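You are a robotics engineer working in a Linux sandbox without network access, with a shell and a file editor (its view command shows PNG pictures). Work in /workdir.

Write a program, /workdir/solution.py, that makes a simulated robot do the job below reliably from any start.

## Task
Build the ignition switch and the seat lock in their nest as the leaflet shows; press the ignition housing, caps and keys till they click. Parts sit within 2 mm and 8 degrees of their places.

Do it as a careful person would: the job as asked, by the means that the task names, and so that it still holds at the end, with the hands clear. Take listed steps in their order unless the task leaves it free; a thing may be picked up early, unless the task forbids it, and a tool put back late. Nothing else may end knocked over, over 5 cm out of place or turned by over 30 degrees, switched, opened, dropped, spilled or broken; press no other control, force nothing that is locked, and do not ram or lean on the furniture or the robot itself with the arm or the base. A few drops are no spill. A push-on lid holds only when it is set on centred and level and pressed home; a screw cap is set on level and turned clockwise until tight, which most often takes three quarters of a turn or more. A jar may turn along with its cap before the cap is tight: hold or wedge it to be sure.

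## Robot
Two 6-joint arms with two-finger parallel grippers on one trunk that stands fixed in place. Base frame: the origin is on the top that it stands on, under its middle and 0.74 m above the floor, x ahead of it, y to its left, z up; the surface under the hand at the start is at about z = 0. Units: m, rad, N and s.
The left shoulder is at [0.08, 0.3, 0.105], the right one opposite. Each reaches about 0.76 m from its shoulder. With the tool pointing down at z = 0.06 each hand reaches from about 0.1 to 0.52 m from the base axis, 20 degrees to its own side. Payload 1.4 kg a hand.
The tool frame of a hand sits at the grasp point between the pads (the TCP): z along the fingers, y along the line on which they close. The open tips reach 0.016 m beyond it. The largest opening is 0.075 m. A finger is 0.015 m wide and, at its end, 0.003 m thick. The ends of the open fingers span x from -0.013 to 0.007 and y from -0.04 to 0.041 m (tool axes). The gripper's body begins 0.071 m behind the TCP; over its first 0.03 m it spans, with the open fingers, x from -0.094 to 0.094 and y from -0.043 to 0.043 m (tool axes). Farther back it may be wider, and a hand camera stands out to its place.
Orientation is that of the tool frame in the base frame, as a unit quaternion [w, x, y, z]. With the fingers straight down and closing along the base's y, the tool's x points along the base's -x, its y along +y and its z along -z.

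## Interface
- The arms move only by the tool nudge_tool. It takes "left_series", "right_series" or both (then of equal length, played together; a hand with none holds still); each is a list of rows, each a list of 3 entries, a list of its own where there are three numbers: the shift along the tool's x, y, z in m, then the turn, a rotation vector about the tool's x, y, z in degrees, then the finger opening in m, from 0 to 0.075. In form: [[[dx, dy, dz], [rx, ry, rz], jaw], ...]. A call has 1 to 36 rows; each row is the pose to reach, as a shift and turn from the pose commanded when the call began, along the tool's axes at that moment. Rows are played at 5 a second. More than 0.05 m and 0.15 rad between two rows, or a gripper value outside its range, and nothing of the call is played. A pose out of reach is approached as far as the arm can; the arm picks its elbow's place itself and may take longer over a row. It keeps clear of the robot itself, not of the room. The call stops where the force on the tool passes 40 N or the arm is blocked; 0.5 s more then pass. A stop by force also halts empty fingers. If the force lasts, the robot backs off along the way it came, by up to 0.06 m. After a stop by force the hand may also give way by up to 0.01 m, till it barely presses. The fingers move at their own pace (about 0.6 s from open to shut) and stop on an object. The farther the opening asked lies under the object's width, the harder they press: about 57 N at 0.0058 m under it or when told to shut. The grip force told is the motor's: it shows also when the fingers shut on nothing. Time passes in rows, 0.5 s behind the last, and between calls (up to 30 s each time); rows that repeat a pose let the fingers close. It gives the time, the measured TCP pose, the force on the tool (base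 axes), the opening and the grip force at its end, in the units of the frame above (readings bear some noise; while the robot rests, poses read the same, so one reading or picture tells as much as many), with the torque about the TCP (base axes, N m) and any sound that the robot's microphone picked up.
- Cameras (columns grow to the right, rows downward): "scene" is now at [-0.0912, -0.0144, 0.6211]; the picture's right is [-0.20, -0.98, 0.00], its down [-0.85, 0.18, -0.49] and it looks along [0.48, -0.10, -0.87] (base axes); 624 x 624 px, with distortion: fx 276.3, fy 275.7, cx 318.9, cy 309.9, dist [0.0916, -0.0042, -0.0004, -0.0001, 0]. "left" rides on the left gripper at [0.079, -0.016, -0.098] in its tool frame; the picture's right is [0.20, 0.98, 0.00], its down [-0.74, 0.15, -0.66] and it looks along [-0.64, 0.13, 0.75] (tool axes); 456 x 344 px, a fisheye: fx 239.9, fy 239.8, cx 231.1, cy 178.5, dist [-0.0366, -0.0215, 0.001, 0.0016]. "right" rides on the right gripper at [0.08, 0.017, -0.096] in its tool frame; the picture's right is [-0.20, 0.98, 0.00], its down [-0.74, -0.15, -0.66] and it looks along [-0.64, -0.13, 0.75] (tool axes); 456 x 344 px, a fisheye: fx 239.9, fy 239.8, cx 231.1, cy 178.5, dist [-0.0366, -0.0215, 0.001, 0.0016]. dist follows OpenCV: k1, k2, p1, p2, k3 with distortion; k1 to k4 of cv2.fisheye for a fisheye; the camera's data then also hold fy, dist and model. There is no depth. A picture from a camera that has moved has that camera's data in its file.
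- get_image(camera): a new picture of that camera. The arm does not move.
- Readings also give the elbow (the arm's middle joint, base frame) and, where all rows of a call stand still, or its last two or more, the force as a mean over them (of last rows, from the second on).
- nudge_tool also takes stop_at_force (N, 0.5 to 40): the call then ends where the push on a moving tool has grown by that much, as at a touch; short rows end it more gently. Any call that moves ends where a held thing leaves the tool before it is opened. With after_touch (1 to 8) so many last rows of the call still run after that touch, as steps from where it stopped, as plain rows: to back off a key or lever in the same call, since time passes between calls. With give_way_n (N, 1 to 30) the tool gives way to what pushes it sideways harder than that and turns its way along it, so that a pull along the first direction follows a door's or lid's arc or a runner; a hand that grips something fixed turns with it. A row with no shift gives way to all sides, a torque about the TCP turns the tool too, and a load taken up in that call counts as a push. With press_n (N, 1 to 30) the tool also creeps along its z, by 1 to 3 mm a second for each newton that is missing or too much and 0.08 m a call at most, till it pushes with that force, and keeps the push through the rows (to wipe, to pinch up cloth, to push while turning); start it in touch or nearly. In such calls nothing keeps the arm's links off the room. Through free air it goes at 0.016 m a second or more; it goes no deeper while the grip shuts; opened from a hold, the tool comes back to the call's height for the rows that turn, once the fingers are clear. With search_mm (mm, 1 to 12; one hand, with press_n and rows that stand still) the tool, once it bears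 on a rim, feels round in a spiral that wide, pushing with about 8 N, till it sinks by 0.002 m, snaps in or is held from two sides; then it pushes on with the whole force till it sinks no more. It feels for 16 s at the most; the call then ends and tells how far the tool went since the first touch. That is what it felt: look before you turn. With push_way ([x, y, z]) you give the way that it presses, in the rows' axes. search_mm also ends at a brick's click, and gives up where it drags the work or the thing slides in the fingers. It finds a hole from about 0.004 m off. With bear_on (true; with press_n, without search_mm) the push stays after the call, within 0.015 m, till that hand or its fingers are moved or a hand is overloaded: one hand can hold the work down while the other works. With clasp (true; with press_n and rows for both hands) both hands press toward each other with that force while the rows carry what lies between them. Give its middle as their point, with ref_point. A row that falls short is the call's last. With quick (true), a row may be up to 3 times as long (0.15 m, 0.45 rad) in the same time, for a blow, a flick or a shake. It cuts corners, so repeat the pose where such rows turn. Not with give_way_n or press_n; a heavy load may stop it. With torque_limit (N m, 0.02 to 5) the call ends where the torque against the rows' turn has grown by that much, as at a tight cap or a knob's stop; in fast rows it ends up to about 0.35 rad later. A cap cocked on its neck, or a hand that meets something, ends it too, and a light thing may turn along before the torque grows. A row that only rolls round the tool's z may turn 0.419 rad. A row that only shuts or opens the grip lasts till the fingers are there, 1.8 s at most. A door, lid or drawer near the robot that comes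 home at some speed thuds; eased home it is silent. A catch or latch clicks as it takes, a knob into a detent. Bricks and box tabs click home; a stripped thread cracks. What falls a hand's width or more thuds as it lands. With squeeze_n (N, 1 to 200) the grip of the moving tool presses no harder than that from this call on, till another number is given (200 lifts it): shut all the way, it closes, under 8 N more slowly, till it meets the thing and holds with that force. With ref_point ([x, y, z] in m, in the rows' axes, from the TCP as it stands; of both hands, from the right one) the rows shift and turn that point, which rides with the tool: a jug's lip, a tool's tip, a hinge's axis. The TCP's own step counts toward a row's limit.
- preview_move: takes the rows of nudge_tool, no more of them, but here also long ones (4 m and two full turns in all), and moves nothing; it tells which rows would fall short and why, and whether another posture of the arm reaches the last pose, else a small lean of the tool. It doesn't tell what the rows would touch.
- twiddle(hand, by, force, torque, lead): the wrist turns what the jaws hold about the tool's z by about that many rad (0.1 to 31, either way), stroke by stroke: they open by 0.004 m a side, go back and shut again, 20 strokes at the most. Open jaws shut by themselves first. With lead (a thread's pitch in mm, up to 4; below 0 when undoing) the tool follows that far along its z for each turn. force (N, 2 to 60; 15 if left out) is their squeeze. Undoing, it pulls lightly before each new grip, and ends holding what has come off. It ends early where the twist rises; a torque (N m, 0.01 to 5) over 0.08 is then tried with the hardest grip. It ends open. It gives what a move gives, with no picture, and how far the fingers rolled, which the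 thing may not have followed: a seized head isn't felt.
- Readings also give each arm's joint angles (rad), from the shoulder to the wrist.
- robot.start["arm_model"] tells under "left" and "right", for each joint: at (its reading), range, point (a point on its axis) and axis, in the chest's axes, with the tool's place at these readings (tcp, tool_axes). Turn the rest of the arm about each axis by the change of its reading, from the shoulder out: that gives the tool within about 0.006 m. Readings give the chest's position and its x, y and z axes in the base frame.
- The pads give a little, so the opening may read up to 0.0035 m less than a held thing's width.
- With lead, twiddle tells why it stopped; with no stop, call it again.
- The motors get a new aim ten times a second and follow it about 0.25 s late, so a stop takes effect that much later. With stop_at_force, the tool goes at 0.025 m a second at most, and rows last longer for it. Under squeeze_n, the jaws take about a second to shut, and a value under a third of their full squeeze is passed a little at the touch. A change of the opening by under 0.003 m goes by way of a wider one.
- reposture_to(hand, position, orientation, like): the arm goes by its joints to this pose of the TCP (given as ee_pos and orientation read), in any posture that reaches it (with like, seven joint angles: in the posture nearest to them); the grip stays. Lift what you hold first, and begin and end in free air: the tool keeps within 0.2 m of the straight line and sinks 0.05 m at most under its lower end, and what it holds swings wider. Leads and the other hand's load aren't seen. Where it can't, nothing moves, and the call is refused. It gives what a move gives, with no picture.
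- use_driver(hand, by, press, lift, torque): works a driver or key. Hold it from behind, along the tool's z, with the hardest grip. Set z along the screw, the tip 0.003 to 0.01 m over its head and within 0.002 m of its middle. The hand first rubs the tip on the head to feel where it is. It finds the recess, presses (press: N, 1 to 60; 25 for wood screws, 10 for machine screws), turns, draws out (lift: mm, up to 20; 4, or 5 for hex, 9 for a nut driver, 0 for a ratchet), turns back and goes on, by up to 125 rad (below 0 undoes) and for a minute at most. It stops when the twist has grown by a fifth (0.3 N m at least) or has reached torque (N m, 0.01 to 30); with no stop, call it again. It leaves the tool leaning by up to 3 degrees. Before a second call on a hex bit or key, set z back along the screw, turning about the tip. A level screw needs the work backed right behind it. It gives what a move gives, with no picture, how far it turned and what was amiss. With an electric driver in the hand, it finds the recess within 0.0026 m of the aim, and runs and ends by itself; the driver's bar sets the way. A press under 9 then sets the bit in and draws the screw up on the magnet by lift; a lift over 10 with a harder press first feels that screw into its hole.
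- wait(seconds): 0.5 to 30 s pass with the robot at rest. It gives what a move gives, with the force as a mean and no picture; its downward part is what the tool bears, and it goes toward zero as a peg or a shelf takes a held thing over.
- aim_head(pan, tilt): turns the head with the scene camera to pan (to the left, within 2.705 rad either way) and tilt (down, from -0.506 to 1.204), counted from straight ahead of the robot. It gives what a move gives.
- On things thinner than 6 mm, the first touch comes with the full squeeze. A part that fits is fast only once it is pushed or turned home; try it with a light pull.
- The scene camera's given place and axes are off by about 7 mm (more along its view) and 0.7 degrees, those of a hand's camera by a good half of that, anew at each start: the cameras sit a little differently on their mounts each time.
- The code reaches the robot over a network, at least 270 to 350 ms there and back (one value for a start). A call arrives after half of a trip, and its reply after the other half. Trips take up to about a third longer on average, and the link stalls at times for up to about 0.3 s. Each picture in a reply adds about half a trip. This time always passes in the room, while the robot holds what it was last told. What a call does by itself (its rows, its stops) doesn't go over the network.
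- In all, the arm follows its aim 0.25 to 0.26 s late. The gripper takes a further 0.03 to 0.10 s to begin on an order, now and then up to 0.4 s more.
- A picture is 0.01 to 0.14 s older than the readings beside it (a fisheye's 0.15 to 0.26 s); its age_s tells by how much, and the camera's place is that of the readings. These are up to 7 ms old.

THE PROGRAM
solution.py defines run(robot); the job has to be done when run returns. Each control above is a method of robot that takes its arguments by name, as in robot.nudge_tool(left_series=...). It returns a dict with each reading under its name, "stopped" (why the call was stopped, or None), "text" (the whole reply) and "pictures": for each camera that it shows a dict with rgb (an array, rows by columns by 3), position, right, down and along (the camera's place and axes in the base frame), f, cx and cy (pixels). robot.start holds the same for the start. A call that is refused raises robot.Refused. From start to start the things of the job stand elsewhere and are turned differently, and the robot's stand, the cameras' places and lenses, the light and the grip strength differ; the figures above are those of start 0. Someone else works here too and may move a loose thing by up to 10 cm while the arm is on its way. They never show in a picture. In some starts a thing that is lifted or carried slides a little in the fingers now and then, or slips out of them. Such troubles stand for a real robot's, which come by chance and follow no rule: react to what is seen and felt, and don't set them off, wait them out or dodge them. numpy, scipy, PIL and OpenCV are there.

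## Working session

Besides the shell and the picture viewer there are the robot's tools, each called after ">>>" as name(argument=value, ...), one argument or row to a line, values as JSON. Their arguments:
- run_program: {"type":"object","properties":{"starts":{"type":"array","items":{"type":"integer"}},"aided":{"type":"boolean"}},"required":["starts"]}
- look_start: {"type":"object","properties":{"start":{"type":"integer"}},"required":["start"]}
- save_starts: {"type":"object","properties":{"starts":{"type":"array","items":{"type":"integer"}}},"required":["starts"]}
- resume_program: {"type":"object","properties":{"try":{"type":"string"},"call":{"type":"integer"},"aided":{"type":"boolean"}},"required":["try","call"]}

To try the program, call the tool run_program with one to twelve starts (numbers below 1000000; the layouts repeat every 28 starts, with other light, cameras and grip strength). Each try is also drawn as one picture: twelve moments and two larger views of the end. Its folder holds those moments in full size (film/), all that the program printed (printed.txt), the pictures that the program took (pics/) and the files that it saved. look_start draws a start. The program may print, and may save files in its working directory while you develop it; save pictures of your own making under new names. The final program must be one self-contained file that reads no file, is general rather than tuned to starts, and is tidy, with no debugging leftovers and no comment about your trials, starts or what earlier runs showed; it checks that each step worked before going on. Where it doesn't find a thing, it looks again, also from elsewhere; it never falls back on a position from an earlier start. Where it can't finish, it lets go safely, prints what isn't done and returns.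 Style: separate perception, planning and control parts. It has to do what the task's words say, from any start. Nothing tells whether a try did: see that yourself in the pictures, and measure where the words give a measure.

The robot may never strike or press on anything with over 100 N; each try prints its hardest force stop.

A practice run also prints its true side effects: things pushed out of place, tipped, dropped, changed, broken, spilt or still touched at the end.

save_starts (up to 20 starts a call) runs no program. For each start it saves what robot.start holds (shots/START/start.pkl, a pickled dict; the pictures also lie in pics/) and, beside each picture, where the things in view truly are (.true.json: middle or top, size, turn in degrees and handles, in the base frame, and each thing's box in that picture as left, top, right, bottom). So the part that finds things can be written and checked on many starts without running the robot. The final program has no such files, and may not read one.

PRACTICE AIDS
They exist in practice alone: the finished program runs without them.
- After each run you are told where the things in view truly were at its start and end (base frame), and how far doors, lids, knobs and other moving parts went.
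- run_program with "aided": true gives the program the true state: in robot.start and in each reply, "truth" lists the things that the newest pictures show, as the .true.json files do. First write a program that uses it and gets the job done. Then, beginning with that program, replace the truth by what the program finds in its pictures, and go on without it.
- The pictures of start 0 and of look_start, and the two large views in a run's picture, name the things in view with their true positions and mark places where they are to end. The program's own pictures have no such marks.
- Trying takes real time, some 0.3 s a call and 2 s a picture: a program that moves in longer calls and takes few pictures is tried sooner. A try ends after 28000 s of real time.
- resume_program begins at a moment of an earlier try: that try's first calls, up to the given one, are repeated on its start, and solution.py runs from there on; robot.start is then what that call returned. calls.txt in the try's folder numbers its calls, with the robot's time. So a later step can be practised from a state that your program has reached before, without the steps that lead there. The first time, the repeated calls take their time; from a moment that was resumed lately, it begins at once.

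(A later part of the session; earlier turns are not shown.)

View /tmp/a.png

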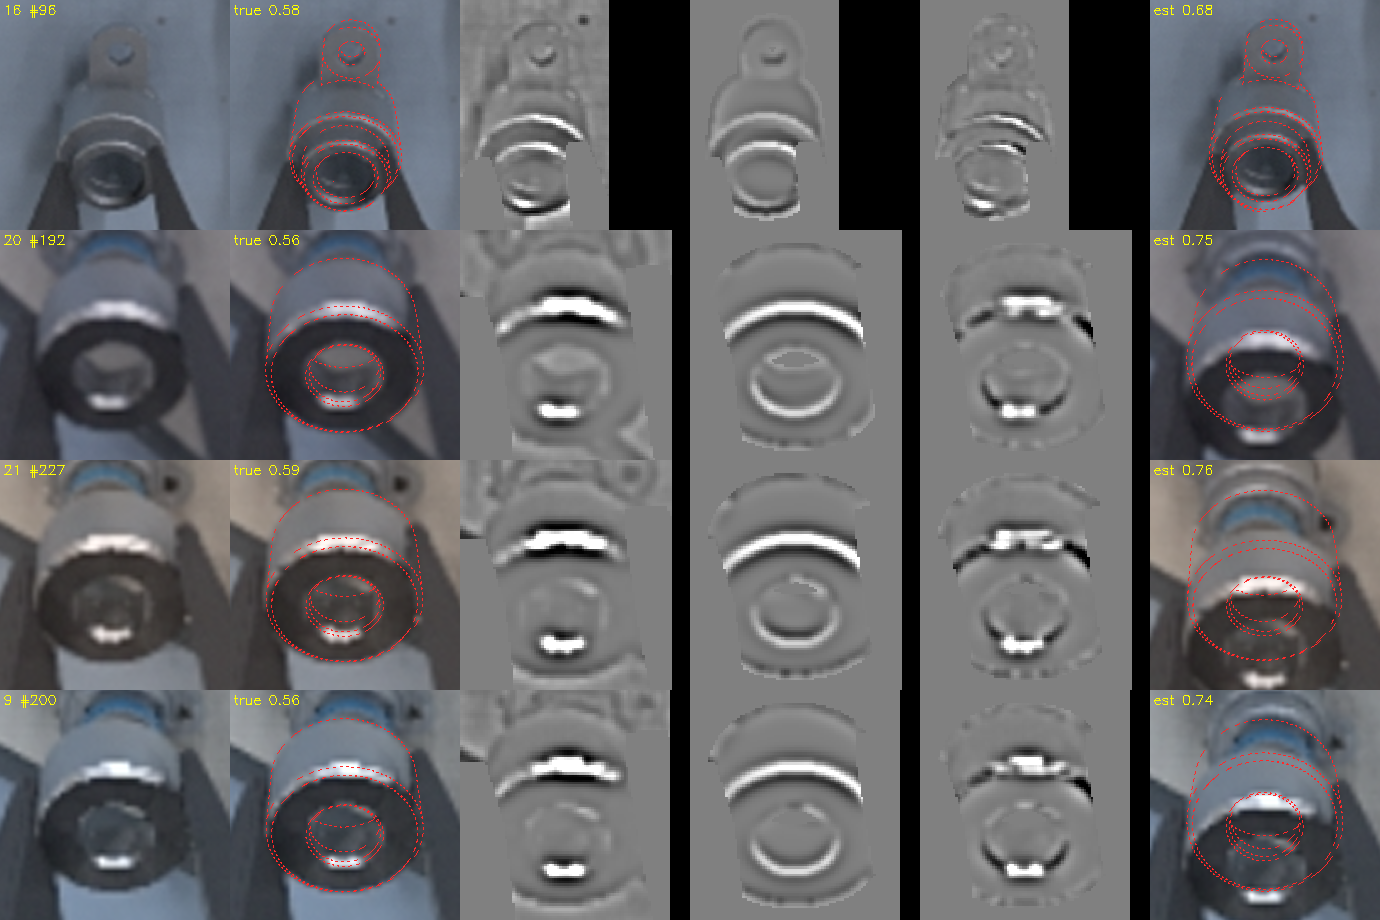

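```bash
cd /workdir; wc -l src/*.py; cat src/j_job.py
```

```text
   116 src/a_geometry.py
   158 src/b_shapes.py
   100 src/c_models.py
   256 src/d_vision.py
   244 src/e_kinematics.py
   107 src/f_survey.py
   456 src/g_bench.py
   314 src/h_planning.py
   185 src/i_control.py
   310 src/j_job.py
  2246 total


# ======================================================================== control: the job

class Builder:
    """Finds the parts and builds them in, one step after the other."""

    ATTEMPTS = 8
    HEAD_AIMS = [(0, 1.05), (0.4, 1.0), (-0.4, 1.0), (0, 0.8)]

    def __init__(self, robot):
        self.rig = Rig(robot)
        self.bench = None
        self.load = None
        self.shunned = []       # tool poses that have been of no use in this step
        self.last_place = np.zeros(2)

    def planner(self, but=None):
        return Planner(self.bench, self.rig.arms, self.shunned, but)

    # ---- moving about

    def travel(self, arm, pose, opening=None):
        path = self.planner().path(arm, pose, arm.opening if opening is None else opening, self.load)
        self.shunned.append(pose)
        if path is None:
            raise Trouble(f"the {arm.hand} arm has no clear way")
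        arm.follow(path, opening)
        self.shunned.pop()

    def move(self, arm, pose, opening=None):
        """Only one arm is out at a time."""
        for other in self.rig.arms:
            if other is not arm and not other.resting:
                self.park(other)
        self.travel(arm, pose, opening)
        self.last_place = pose[:2, 3]

    def park(self, arm):
        pose = self.planner().rest_pose(arm)
        if pose is None:
            raise Trouble(f"the {arm.hand} arm has no place to rest")
        self.travel(arm, pose)
        arm.rest = arm.stance.joints

    def park_both(self):
        for arm in self.rig.arms:
            if not arm.resting:
                self.park(arm)

    # ---- finding things

    def scene_pictures(self):
        yield self.rig.robot.start["pictures"]["scene"]
        for pan, tilt in self.HEAD_AIMS:
            self.rig.call("aim_head", pan=pan, tilt=tilt)
            yield self.rig.picture("scene")

    def prepare(self):
        """Finds the nest, surveys the bench, and calibrates both arms on the nest."""
        for picture in self.scene_pictures():
            nest = Bench.find_nest(self.rig.scene_view(picture))
            if nest is not None:
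                break
        else:
            raise Trouble("the nest is not to be seen")
        self.rig.calibration.stand = inverse(nest)
        self.bench = Bench(self.rig.calibration)
        self.bench.survey(self.rig.scene_view(picture))
        for arm in self.rig.arms:
            self.park(arm)
        self.bench.survey(self.rig.scene_view(self.rig.picture("scene")))
        for arm in self.rig.arms:
            self.calibrate(arm)

    def calibrate(self, arm):
        sightings = 0
        for _ in range(2):
            for pose in self.planner().calibration_poses(arm):
                self.move(arm, pose, WIDE_OPEN)
                view = self.rig.hand_view(arm)
                self.bench.sight_fingers(view)
                sightings += self.bench.sight_fixture(view, "nest")
            if sightings >= 4:
                return
        raise Trouble(f"the {arm.hand} camera does not make out the nest")

    def look_at(self, spot):
        """Shows a spot to a hand camera, each time from elsewhere."""
        found = self.planner().viewpoint(spot)
        if found is None:
            self.bench.dismiss(spot)
            return
        arm, pose = found
        self.move(arm, pose, WIDE_OPEN)
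        self.shunned.append(pose)
        view = self.rig.hand_view(arm)
        if any(spot is other for other in self.bench.spots):
            self.bench.examine(view, spot)
        self.bench.look_round(view, spot)

    def search(self, kind, hint):
        """Looks ever more widely, pausing after each look."""
        yield
        self.look_at(hint)
        yield
        for fallen in (False, True):
            self.park_both()
            self.bench.blanks.clear()
            if fallen:
                self.bench.dropped.add(kind)
            self.bench.survey(self.rig.scene_view(self.rig.picture("scene")))
            yield
        spots = np.array(list(product(*(np.arange(low + 0.08, high, 0.15) for low, high in self.bench.edges.T))))
        self.bench.blanks.clear()
        for spot in sorted(spots, key=lambda spot: np.linalg.norm(spot - hint)):
            self.look_at(spot)
            yield

    def find(self, kind):
        """The known parts of a kind, once all odd spots are examined."""
        for _ in self.search(kind, self.bench.last_seen):
            while (spot := self.bench.next_spot(self.last_place)) is not None:
                self.look_at(spot)
            parts = self.bench.parts_of(kind)
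            if parts:
                return parts
        raise Lost(f"no {kind} is to be seen")

    # ---- handling a part

    def approach(self, step):
        """Brings a hand over a part that it has just seen there; the part and the move."""
        seen = None
        for _ in range(6):
            parts = self.find(step.kind)
            parts = [part for part in parts if part.fixture == "nest"] or parts
            move, part = min(((Route(self.planner(but=part), step).pick(part), part) for part in parts),
                             key=lambda pair: pair[0].cost)
            if move.arm is None:
                self.bench.forget(part)
                raise Trouble(f"no grip on the {step.kind} can be reached")
            hover = shift(z=HOVER) @ part.pose @ move.grips.poses[move.index]
            if part is seen and move.arm.miss(hover, np.zeros(3)) < 12 * MM:
                return part, move
            self.move(move.arm, hover, move.grips.width + SLACK + 6 * MM)
            seen = self.bench.review(self.rig.hand_view(move.arm), part)
        raise Trouble(f"the {step.kind} keeps changing its place")

    def pick(self, step):
        part, (_, arm, grips, index, _) = self.approach(step)
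        grip, tips = grips.poses[index], np.array([0, 0, 16 * MM])
        arm.set_jaw(grips.width + SLACK)
        top = apply(part.pose, part.body.shape.corners)[:, 2].max()
        above = shift(z=max(top - apply(part.pose @ grip, tips)[2], 0) + 7 * MM)
        for _ in range(3):
            arm.settle(above @ part.pose @ grip, tips, 1.2 * MM, 2)
            if not self.bench.pinpoint(self.rig.hand_view(arm), part):
                raise Trouble(f"the {step.kind} is no longer there")
            if arm.miss(above @ part.pose @ grip, tips) < 2.5 * MM:
                break
        aim = part.pose @ grip
        self.shunned.append(aim)
        arm.line(aim, 8 * MM)
        if arm.pose[2, 3] > aim[2, 3] + 4 * MM:
            raise Trouble(f"the fingers met something on their way to the {step.kind}")
        held = inverse(arm.pose) @ part.pose
        held = shift(y=-apply(held, apply(grip, tips))[1]) @ held
        arm.set_jaw(0)
        if abs(arm.opening + MM - grips.width) > 3.2 * MM:
            arm.set_jaw(max(arm.opening, grips.width) + SLACK)
            raise Trouble(f"the grip on the {step.kind} has the wrong width")
        self.shunned.pop()
        self.bench.parts.remove(part)
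        self.load = Load(arm, step.kind, grips.width, held, held)
        arm.rise(HOVER - 5 * MM)
        self.watch_load()

    def has_load(self):
        """Whether the part is still in the hand; if it has fallen, that is noted."""
        if self.load and self.load.arm.opening < min(self.load.width * 0.5, self.load.width - 3 * MM):
            self.bench.expect(self.load.kind, self.load.arm.pose[:2, 3])
            self.load = None
        return self.load is not None

    def watch_load(self, over_nest=False):
        """Sees how the part sits in the hand."""
        if not self.has_load():
            raise Trouble("the part has slipped out")
        view = self.rig.hand_view(self.load.arm)
        if over_nest:
            self.bench.sight_fixture(view, "nest", [Body(SHAPES[self.load.kind], view.tool @ self.load.held)])
        self.load = self.bench.in_hand(view, self.load)

    def tool_at(self, place, height):
        """The tool's pose that has the part at this height over a place."""
        return shift(z=height) @ place.pose @ inverse(self.load.held)

    def gap(self, place):
        return (self.load.arm.pose @ self.load.held)[2, 3] - place.pose[2, 3]

    def align(self, step):
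        """Brings the part to just above a place, until a look shows that it is there."""
        arm, place = self.load.arm, None
        for looks in range(6):
            if place is None or arm.miss(self.tool_at(place, place.depth + 8 * MM), self.load.held[:3, 3]) > 6 * MM:
                place = Route(self.planner(), step).put(self.load)
                if place is None:
                    raise Trouble(f"the {step.kind} cannot be put down as it is held")
                self.move(arm, self.tool_at(place, place.depth + 14 * MM))
            else:
                arm.settle(self.tool_at(place, place.depth + 2.5 * MM), self.load.held[:3, 3], 0.6 * MM, 3)
            self.watch_load(place.in_nest)
            if arm.miss(self.tool_at(place, place.depth + 2.5 * MM), self.load.held[:3, 3]) < (1 + 0.25 * looks) * MM:
                break
        return place

    def lower(self, place):
        """Lowers the part as far as it goes freely; whether it got there."""
        for height in sorted({max(place.depth - 7.5 * MM, -MM), -MM}, reverse=True):
            self.load.arm.line(self.tool_at(place, height), 5 * MM)
            if self.gap(place) > height + 3.5 * MM:
                return False
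        return True

    def insert(self, step, place):
        """Puts the part in, feeling for the way where it has to; whether it went home."""
        arm, clicks = self.load.arm, self.rig.clicks
        if not step.clicks and self.lower(place):
            return True
        arm.press(12, 2, search_mm=4)
        if step.clicks and self.rig.clicks == clicks and self.has_load() and self.gap(place) < place.depth - 2.5 * MM:
            arm.press(18, 8)
        arm.relax()
        if step.clicks:
            return self.rig.clicks > clicks
        return self.has_load() and self.gap(place) < 3 * MM

    def release(self):
        """Lets the part go and leaves it; where it was let go."""
        (arm, _, width, _, held), self.load = self.load, None
        pose = arm.pose @ held
        arm.set_jaw(width + SLACK)
        arm.rise(HOVER)
        return pose

    def put(self, step):
        """Takes the part home, or to a stopover; whether it is home."""
        arm, place = self.load.arm, self.align(step)
        if not place.in_nest:
            self.lower(place)
            self.bench.expect(step.kind, apply(self.release(), SHAPES[step.kind].middle)[:2])
            return False
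        if not self.insert(step, place):
            raise Trouble(f"the {step.name} does not go home")
        self.release()
        expected = frame(place.pose[:3, :3], step.home[:3, 3])
        return self.judge(step, self.bench.in_nest(self.rig.hand_view(arm), step.kind, expected))

    def judge(self, step, fit):
        """Whether the part is seen to be home; if not, the bench learns where it is."""
        height = fit.pose[2, 3] - step.home[2, 3]
        askew = abs(wrap(heading(fit.pose[:, 0]), 2 * np.pi / SYMMETRY[step.kind]))
        if step.clicks:
            return True
        if fit.likeness < 0.35:
            self.bench.expect(step.kind, step.home[:2, 3])
        elif height < 1.2 * MM or (height < 2.8 * MM and askew < 6 * DEG):
            return True
        else:
            self.bench.add_part(step.kind, shift(z=max(0, 3 * MM - height)) @ fit.pose, "nest")
        return False

    def back_off(self):
        self.has_load()
        for arm in self.rig.arms:
            if arm.pose[2, 3] < 0.1:
                arm.rise(HOVER)

    def build(self, step):
        self.shunned.clear()
        for _ in range(self.ATTEMPTS):
            try:
                if not self.has_load():
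                    self.pick(step)
                if self.put(step):
                    self.bench.add_built(step.kind, step.home)
                    return
            except Lost:
                raise
            except Trouble as trouble:
                print(f"{step.name}: {trouble}; trying again")
                self.back_off()
        raise Trouble(f"the {step.name} could not be built in")


class Lost(Trouble):
    """A part is nowhere to be seen."""


def run(robot):
    builder, steps = Builder(robot), list(STEPS)
    try:
        builder.prepare()
        while steps:
            builder.build(steps[0])
            steps.pop(0)
    except Trouble as trouble:
        print(f"Stopped: {trouble}.  Not done: {', '.join(step.name for step in steps)}.")
    builder.park_both()
```

```bash
cd /workdir; cat src/g_bench.py
```

```text
# ======================================================================== perception: the parts

STOCK = {"contact block": 1, "ignition housing": 1, "seat housing": 1, "barrel": 2,
         "black cap": 1, "silver cap": 1, "key": 2}
TURNED = ("barrel", "black cap", "silver cap")      # their outlines do not show how they are turned
ROUND = 24
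SYMMETRY = {"contact block": 1, "ignition housing": 2, "seat housing": 1, "barrel": 2,
            "black cap": ROUND, "silver cap": ROUND, "key": 2}
PADS = shift(z=12 * MM)     # where the fingers' pads bear on a part, in the tool's frame


def spreads(*numbers):
    """Three shifts in millimetres and three turns in degrees."""
    return np.array(numbers) * np.repeat([MM, DEG], 3)


def lowest(shape, pose):
    return apply(pose, shape.corners)[:, 2].min()


def resting(shape, attitude, spot):
    """The pose in which the shape rests on the mat in this attitude, its middle over the spot."""
    pose = attitude @ shift(*-shape.middle)
    return shift(*spot, -lowest(shape, pose)) @ pose


def attitudes(kind, fallen):
    """The ways in which a part may rest: for each, the part at all its headings."""
    shape, count = SHAPES[kind], max(1, 12 // SYMMETRY[kind])
    upright = [turn(Z, k * 30 * DEG) for k in range(count if kind != "barrel" else 1)]
    ways = [upright] if kind != "key" else []
    if fallen:
        rolls = [turn(X, 90 * DEG) @ turn(Z, k * 30 * DEG) for k in range(-1, count + 1)]
        heights = [resting(shape, roll, (0, 0))[2, 3] for roll in rolls]
        stable = [rolls[k] for k in range(1, count + 1) if heights[k] <= min(heights[k - 1], heights[k + 1]) + 1e-5]
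        ways += [[turn(Z, k * 20 * DEG) @ roll for k in range(18)] for roll in stable[::1 + len(stable) // 4]]
        if shape.high[2] < 30 * MM:
            ways.append([pose @ turn(X, np.pi) for pose in upright])
    return ways


def along_ray(view, shape, pose, height=0.0):
    """The pose moved toward the camera or away, till the shape's lowest point is at this height."""
    ray = apply(pose, shape.middle) - view.eye
    return frame(origin=ray * (height - lowest(shape, pose)) / min(ray[2], -1e-3)) @ pose


def set_down(view, shape, pose):
    """The pose brought onto the mat along the line of sight, and levelled if the part stands on an end."""
    if abs(pose[2, 2]) > 0.9:
        pose = twist_about(pose, np.append(np.zeros(3), np.cross(pose[:3, 2], Z) * np.sign(pose[2, 2])))
    return along_ray(view, shape, pose)


def covariance_about(pivot, spread, pose):
    """The covariance, in a pose's own axes, of shifts along the pivot's axes and turns about them."""
    carry = adjoint(inverse(pose) @ pivot)
    return carry * spread ** 2 @ carry.T


def keyway(view, pose):
    """The shift and the turn within a barrel's face that bring its dark slot to where it is seen, or None."""
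    cell, top = 0.3 * MM, SHAPES["barrel"].high
    if unit(apply(inverse(pose), view.eye) - top)[2] < 0.3:
        return None
    x, y = np.mgrid[-30:31, -30:31] * cell
    face = np.log(sample(view.rgb.mean(2), view.pixels(apply(pose, np.dstack([x, y, 0 * x + top[2]])))) + 8)
    x, y = x[12:-12, 12:-12], y[12:-12, 12:-12]
    disc = (np.hypot(x, y) < 5.3 * MM).astype(np.float32)
    best = Match(0.7, None)
    for angle in np.arange(-90, 90, 1.5) * DEG:
        along, across = x * np.cos(angle) + y * np.sin(angle), y * np.cos(angle) - x * np.sin(angle)
        slot = np.clip((np.abs(along) - 4 * MM) / (1.5 * MM), -0.5, 0.5) - 0.5
        slot *= 0.5 - np.clip((np.abs(across) - 1.1 * MM) / (1.5 * MM), -0.5, 0.5)
        scores = cv2.matchTemplate(face, slot.astype(np.float32), cv2.TM_CCOEFF_NORMED, mask=disc)
        _, score, _, where = cv2.minMaxLoc(np.nan_to_num(scores, posinf=0))
        if score > best.score:
            best = Match(score, shift(*(np.array(where[::-1]) - 12) * cell) @ turn(Z, angle))
    return best.pose


def fit_part(view, kind, pose, pivot, spread, hiding, backdrop=(), start=None, across=(40, 80)):
    """The fit of a part that may be shifted along the pivot's axes, and turned about them, by the spread."""
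    shape = SHAPES[kind]

    def fit(pose, start, across):
        covariance = covariance_about(pivot, spread, pose)
        if kind in TURNED:
            covariance[5] = covariance[:, 5] = 0
            covariance[5, 5] = 1e-8
        ray = shape.middle - apply(inverse(pose), view.eye)
        misfit = covariance_about(shift(*shape.middle), spreads(0, 0, 0, 1.5, 1.5, 1), np.eye(4))
        misfit[:3, :3] += np.outer(ray, ray) * 0.012 ** 2
        return fit_pose(view, shape, pose, covariance, hiding, backdrop, start, across, misfit)

    first = fit(pose, start, across)
    slot = keyway(view, first.pose) if kind == "barrel" else None
    return first if slot is None else fit(pose @ frame(slot[:3, :3]), first.pose @ slot, across[-1:])


def judge_among(view, bodies, hiding, backdrop=()):
    """A fitter on whose patch the gains of all these bodies can be compared."""
    step = max(0.7, view.size_of(bodies[0]) / 50)
    return Fitter(Patch(view, np.vstack(hulls_of(bodies)), 6 * step, step, hiding), backdrop)


def best_turned(view, kind, pose, hiding):
    """The pose turned about its own axis till its tab or its ears fit best.

    A lug that would face the camera has to show: where nothing does, it is behind the part.
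    """
    shape, toward = SHAPES[kind], unit((view.eye - pose[:3, 3]) * (1, 1, 0))
    poses = [pose @ turn(Z, angle * DEG) for angle in range(0, 360 // SYMMETRY[kind], 15)]
    judge = judge_among(view, [Body(shape, each) for each in poses], hiding)
    return max(poses, key=lambda each: judge.gain(shape, each) - 0.006 * (kind == "seat housing") * toward @ each[:3, 0])


def fit_on_mat(view, kind, pose, hiding, across):
    """The fit of a part that rests on the mat at about this pose."""
    standing = abs(pose[2, 2]) > 0.9
    spread = spreads(4, 4, 1.5, 0.5, 0.5, 15) if standing else spreads(4, 4, 1.5, 6, 6, 15)

    def fit(pose, across):
        pose = set_down(view, SHAPES[kind], pose)
        return fit_part(view, kind, pose, frame(origin=apply(pose, SHAPES[kind].middle)), spread, hiding, across=across)

    first = fit(pose, across)
    if first.likeness < 0.4 or kind in TURNED or not standing:
        return first
    return fit(best_turned(view, kind, first.pose, hiding), across[-1:])


def classify(view, spot, candidates, hiding):
    """For each kind, how well it matches what lies at a spot on the mat, and in which pose.

    The candidates are pairs of a kind and its attitudes.
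    """
    pixel = np.linalg.norm(view.eye - (*spot, 0)) / view.focal[0]
    fits = []
    for kind, way in candidates:
        shape = SHAPES[kind]
        match = best_match(view, shape, [resting(shape, attitude, spot) for attitude in way], 25 * MM / pixel, hiding)
        fits.append((kind, fit_on_mat(view, kind, match.pose, hiding, (30, 60))))
    step = max(0.7, MM / pixel)
    corners = np.vstack([apply(fit.pose, SHAPES[kind].corners) for kind, fit in fits])
    judge = Fitter(Patch(view, corners, 7 * step, step, hiding))
    matches = {}
    for kind, fit in fits:
        shape = SHAPES[kind]
        painted = best_match(view, shape, [fit.pose], 1.5, hiding, view.size_of(Body(shape, fit.pose)) / max(0.8, step))
        score = 0.4 * fit.likeness + 0.2 * painted.score + 0.4 * judge.gain(shape, fit.pose)
        score += 0.06 * (kind == "silver cap")      # it mirrors the room, which no model shows
        if fit.visible > 0.4 and score > matches.get(kind, Match(-1, None)).score:
            matches[kind] = Match(score, fit.pose)
    return matches


class Part:
    """A loose thing, on the mat or in a fixture, with its match for each kind."""

    def __init__(self, matches, fixture=None):
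        self.matches, self.fixture = matches, fixture
        self.kind = max(matches, key=lambda kind: matches[kind].score)

    @property
    def pose(self):
        return self.matches[self.kind].pose

    @pose.setter
    def pose(self, pose):
        self.matches[self.kind] = self.matches[self.kind]._replace(pose=pose)

    @property
    def score(self):
        return self.matches[self.kind].score

    @property
    def body(self):
        return Body(SHAPES[self.kind], self.pose)

    @property
    def spot(self):
        return apply(self.pose, self.body.shape.middle)[:2]


# ======================================================================== perception: the bench

class Bench:
    """What stands where."""

    KEY_SLOTS = [shift(y=y * MM, z=5.7 * MM) for y in (-21, 21)]
    LEAST_SCORE, SURE_SCORE = 0.42, 0.54

    def __init__(self, calibration):
        self.calibration = calibration
        self.fixtures = {"nest": Body(SHAPES["nest"], np.eye(4))}
        self.landmarks = {"nest": calibration.add_landmark(np.eye(4), np.full(6, 1e-6))}
        self.edges = np.zeros((2, 2))
        self.cartons = []
        self.built, self.parts = [], []
        self.stock = dict(STOCK)
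        self.dropped = set()                # kinds that may lie in any attitude
        self.spots, self.blanks = [], []    # odd spots yet to be examined, and those that were no part
        self.last_seen = np.zeros(2)        # where a part last went missing

    # ---- what is known

    def bodies(self, but=None):
        return list(self.fixtures.values()) + self.built + [part.body for part in self.parts if part is not but]

    def near(self, pose, but=None):
        return [body for body in self.bodies(but) if flat_distance(body.pose, pose) < 0.12]

    def hulls(self, but=None):
        return hulls_of(self.bodies(but)) + self.cartons

    def assigned(self):
        """The parts that best make up what is still to be built in."""
        wanted = [kind for kind, count in self.stock.items() for _ in range(count)]
        scores = np.zeros((len(self.parts), len(wanted)))
        for row, part in zip(scores, self.parts):
            least = max(self.LEAST_SCORE, max(match.score for match in part.matches.values()) - 0.12)
            row[:] = [part.matches[kind].score if kind in part.matches else 0 for kind in wanted]
            row[row < least] = 0
        pairs = [(i, j) for i, j in zip(*linear_sum_assignment(-scores)) if scores[i, j]]
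        for i, j in pairs:
            self.parts[i].kind = wanted[j]
        return [self.parts[i] for i, _ in pairs]

    def complete(self):
        """Whether all parts are surely known."""
        return sum(part.score > self.SURE_SCORE for part in self.assigned()) == sum(self.stock.values())

    def next_spot(self, start):
        """The odd spot to go to from here, or None if there is no need; those beside known things come last."""
        if self.complete():
            self.parts = [part for part in self.parts if part.score > self.SURE_SCORE]
            self.spots.clear()
        outlines = [cv2.convexHull(hull[:, :2].astype(np.float32)) for hull in self.hulls()]

        def remoteness(spot):
            room = -max(cv2.pointPolygonTest(outline, tuple(spot), True) for outline in outlines)
            return np.linalg.norm(spot - start) + (room < 30 * MM) + (spot[0] > 0.22)
        return min(self.spots, key=remoteness, default=None)

    def parts_of(self, kind):
        return [part for part in self.assigned() if part.kind == kind]

    def add_part(self, kind, pose, fixture):
        self.parts.append(Part({kind: Match(1, pose)}, fixture))

    def add_built(self, kind, pose):
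        self.built.append(Body(SHAPES[kind], pose))
        self.stock[kind] -= 1

    def expect(self, kind, spot):
        """Notes that a part should have come to rest about here, in whatever attitude."""
        self.dropped.add(kind)
        self.blanks.clear()
        self.spots.append(spot)
        self.last_seen = spot

    def forget(self, part):
        """Leaves it to the next look what there is in a part's place."""
        self.parts.remove(part)
        self.spots.append(part.spot)
        self.last_seen = part.spot

    def dismiss(self, spot):
        self.spots = [other for other in self.spots if other is not spot]
        self.blanks.append(spot)

    # ---- from the scene camera

    @staticmethod
    def find_fixture(overview, name, known):
        match = overview.fixture(name, known)
        if match.score < 0.5:
            return None
        pose = along_ray(overview.view, SHAPES[name], match.pose)
        pose = fit_pose(overview.view, SHAPES[name], pose, spreads(10, 10, 0.5, 0.1, 0.1, 6), across=(40, 80)).pose
        return shift(*pose[:2, 3]) @ turn(Z, heading(pose[:, 0]))

    @classmethod
    def find_nest(cls, view):
        overview = Overview(view, middle=(0.3, 0))
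        leaflet = overview.crop(overview.mat_edges()).leaflet()
        return cls.find_fixture(overview, "nest", hulls_of([Body(SHAPES["leaflet"], leaflet.pose)]))

    def survey(self, view):
        overview = Overview(view)
        edges = overview.mat_edges()
        self.edges = np.array([np.minimum(self.edges[0], edges[0]), np.maximum(self.edges[1], edges[1])])
        leaflet = overview.crop(self.edges).leaflet()
        if leaflet.score > 0.6:
            self.fixtures["leaflet"] = Body(SHAPES["leaflet"], leaflet.pose)
        self.cartons = overview.cartons()
        if "barrel stand" not in self.fixtures:
            pose = self.find_fixture(overview, "barrel stand", self.hulls())
            if pose is not None:
                self.fixtures["barrel stand"] = Body(SHAPES["barrel stand"], pose)
        if "key holder" not in self.fixtures:
            pose = self.find_fixture(overview, "full key holder", self.hulls())
            if pose is not None:
                self.fixtures["key holder"] = Body(SHAPES["key holder"], pose)
                self.landmarks["key holder"] = self.calibration.add_landmark(pose, spreads(8, 8, 0.3, 0.1, 0.1, 4))
                for slot in self.KEY_SLOTS:
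                    self.add_part("key", pose @ slot, "key holder")
        self.spots = [spot for spot in self.spots if not overview.has_seen(spot)]
        self.note_spots(view, np.zeros(2), 1.0)

    # ---- from the hand cameras: things on the mat

    def note_spots(self, view, middle, radius):
        known = [grown(hull, 8 * MM) for hull in self.hulls()]
        for spot in Overview(view, level=10 * MM).crop(self.edges + [[0.035], [-0.035]]).odd_spots(known):
            apart = [np.linalg.norm(spot - other) for other in self.spots + self.blanks]
            if np.linalg.norm(spot - middle) < radius and min(apart, default=1) > 30 * MM:
                self.spots.append(spot)

    def in_clear_view(self, view, spot):
        room = Body(Shape([Cone(BLACK, 0, 30, 25)]), shift(*spot))
        return (np.linalg.norm(view.eye - room.pose[:3, 3]) < 0.3 and view.shows(room.pose[:3, 3], 50) and
                Patch(view, apply(room.pose, room.shape.corners), 0, 2, view.fingers + self.bodies()).valid.mean() > 0.85)

    def examine(self, view, spot):
        """Settles what lies at a spot; the part, if it is one."""
        candidates = [(kind, way) for kind, count in self.stock.items() if count
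                      for way in attitudes(kind, kind in self.dropped)]
        matches = classify(view, spot, candidates, view.fingers + self.bodies()) if candidates else {}
        if max((match.score for match in matches.values()), default=0) < self.LEAST_SCORE:
            self.dismiss(spot)
            return None
        part = Part(matches)
        self.spots = [other for other in self.spots if other is not spot and np.linalg.norm(other - part.spot) > 30 * MM]
        self.parts.append(part)
        return part

    def look_round(self, view, spot):
        """Examines the odd spots in clear view: all round if a part is missing, else near the spot."""
        self.note_spots(view, spot, 0.1 if self.complete() else 0.16)
        for other in list(self.spots):
            if any(other is left for left in self.spots) and self.in_clear_view(view, other):
                self.examine(view, other)

    def review(self, view, part):
        """Takes a second look at a part, which may have been moved, and round it; the part as it is now."""
        if part.fixture:
            again = part if self.pinpoint(view, part) else None
        else:
            self.forget(part)
            again = self.examine(view, self.spots[-1])
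            if again and np.linalg.norm(again.spot - part.spot) < 10 * MM:
                for kind in again.matches.keys() & part.matches.keys():
                    score = 0.6 * again.matches[kind].score + 0.4 * part.matches[kind].score
                    again.matches[kind] = again.matches[kind]._replace(score=score)
        self.look_round(view, part.spot)
        return again

    def pinpoint(self, view, part):
        """Refines a part's pose from close by; forgets the part if it is not there."""
        kind, others = part.kind, self.near(part.pose, but=part)
        if part.fixture:
            self.sight_fixture(view, part.fixture)
            fit = fit_part(view, kind, part.pose, part.pose, spreads(0.4, 0.4, 0.4, 0.6, 0.6, 3), view.fingers, others)
        else:
            hiding = view.fingers + others
            pose = best_match(view, SHAPES[kind], [part.pose], 8, hiding, across=60).pose
            fit = fit_on_mat(view, kind, pose, hiding, (40, 80))
        if fit.likeness < 0.35:
            self.forget(part)
            return False
        if part.fixture != "key holder":
            part.pose = fit.pose
        return True

    # ---- from the hand cameras: the calibration

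    def sight_fingers(self, view):
        """Learns how the camera sits on the hand, from the wide open fingers."""
        view = copy(view)
        view.pose, view.valid = self.calibration.mount(view.stance.hand), view.valid.copy()
        view.valid[215:] = 0
        shape = finger_shape(view.opening)
        start = best_match(view, shape, [np.eye(4)], 15, across=80).pose
        fit = fit_pose(view, shape, np.eye(4), spreads(4, 4, 4, 0.3, 0.3, 0.3), start=start, across=(60, 130, 260))
        if fit.likeness > 0.45:
            covariance = 4 * np.linalg.inv(fit.information + 1e3 * np.eye(6)) + np.diag(spreads(.3, .3, .3, .2, .2, .2) ** 2)
            self.calibration.add_sighting(view.stance, None, inverse(view.pose) @ fit.pose, covariance)

    def sight_fixture(self, view, name, hiding=()):
        """Sharpens the calibration, and with it the view's pose, by a fixture; whether it was made out."""
        (shape, pose), number = self.fixtures[name], self.landmarks[name]
        self.calibration.place(view)
        doubt = self.calibration.doubt(view.stance, number)
        hiding = [*view.fingers, *hiding, *(body for body in self.near(pose) if body.shape is not shape)]
        start, across = None, (80, 160)
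        if np.diag(doubt)[:3].max() > (1.5 * MM) ** 2:
            start = best_match(view, shape, [pose @ turn(Z, yaw * DEG) for yaw in (-4, 0, 4)], 45, hiding, across=50).pose
            across = (40, 80, 160)
        spread = 9 * doubt + np.diag(spreads(1, 1, 1, 0.6, 0.6, 0.6) ** 2)
        fit = fit_pose(view, shape, pose, spread, hiding, start=start, across=across)
        if fit.likeness < 0.55:
            return False
        covariance = 4 * np.linalg.inv(fit.information + 100 * np.eye(6)) + np.diag(spreads(.05, .05, .05, .03, .03, .03) ** 2)
        self.calibration.add_sighting(view.stance, number, inverse(view.pose) @ fit.pose, covariance)
        self.calibration.place(view)
        self.fixtures[name] = Body(shape, self.calibration.landmark(number))
        for part in self.parts:
            if part.fixture == name:
                part.pose = self.fixtures[name].pose @ inverse(pose) @ part.pose
        return True

    # ---- from the hand cameras: a part on its way

    def fit_held(self, view, kind, held, spread, start=None):
        pose, hiding = view.tool @ held, view.fingers * (kind != "key")
        spread = spread * (1, 1, 1, 1, 1, 0.1 if kind == "key" else 1)
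        backdrop = self.near(pose) + view.fingers * (not hiding)
        return fit_part(view, kind, pose, view.tool @ PADS, spread, hiding, backdrop, start)

    def as_taken(self, view, load):
        """The load as it sits between the fingers before it is lifted."""
        held = inverse(view.tool) @ self.fit_held(view, load.kind, load.held, spreads(2, 0.5, 0.7, 0.7, 1.2, 6)).pose
        return load._replace(taken=held, held=held)

    def in_hand(self, view, load):
        """The load as it is now seen to sit in the hand: much as it was taken, unless it has slid."""
        kind, shape, pads = load.kind, SHAPES[load.kind], view.tool @ PADS
        taken = view.tool @ load.taken

        def moved(fit):
            return np.linalg.norm(np.subtract(*(view.pixels(apply(pose, shape.middle)) for pose in (fit.pose, taken))))

        steady = self.fit_held(view, kind, load.taken, spreads(1, 0.4, 0.7, 0.5, 1.2, 5), view.tool @ load.held)
        narrower = view.opening < load.opening - MM
        if narrower or moved(steady) > 3 or steady.likeness < 0.6:
            guesses = [shift(z=-drop * MM) @ pads @ turn(Y, angle * DEG) @ inverse(pads) @ taken
                       for drop in np.arange(0, 25, 1.5) for angle in (-10, 0, 10)]
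            judge = judge_among(view, [Body(shape, pose) for pose in guesses], view.fingers * (kind != "key"),
                                self.near(taken) + view.fingers * (kind == "key"))
            guess = max(guesses + [steady.pose], key=partial(judge.gain, shape))
            slid = self.fit_held(view, kind, load.taken, spreads(1.5, 0.5, 10, 0.7, 6, 6), guess)
            better = judge.gain(shape, slid.pose) / max(judge.gain(shape, steady.pose), 1e-3)
            if narrower or (moved(slid) > 3 and better > 0.9):
                held = inverse(view.tool) @ slid.pose
                return load._replace(opening=view.opening, taken=held, held=held)
        return load._replace(held=inverse(view.tool) @ steady.pose)

    def in_nest(self, view, kind, pose):
        """The fit of a part that was let go at this pose in the nest."""
        shape = SHAPES[kind]
        self.sight_fixture(view, "nest", [Body(shape, pose)])
        return fit_part(view, kind, pose, pose, spreads(0.4, 0.4, 2.5, 1, 1, 8), view.fingers, self.near(pose))
```

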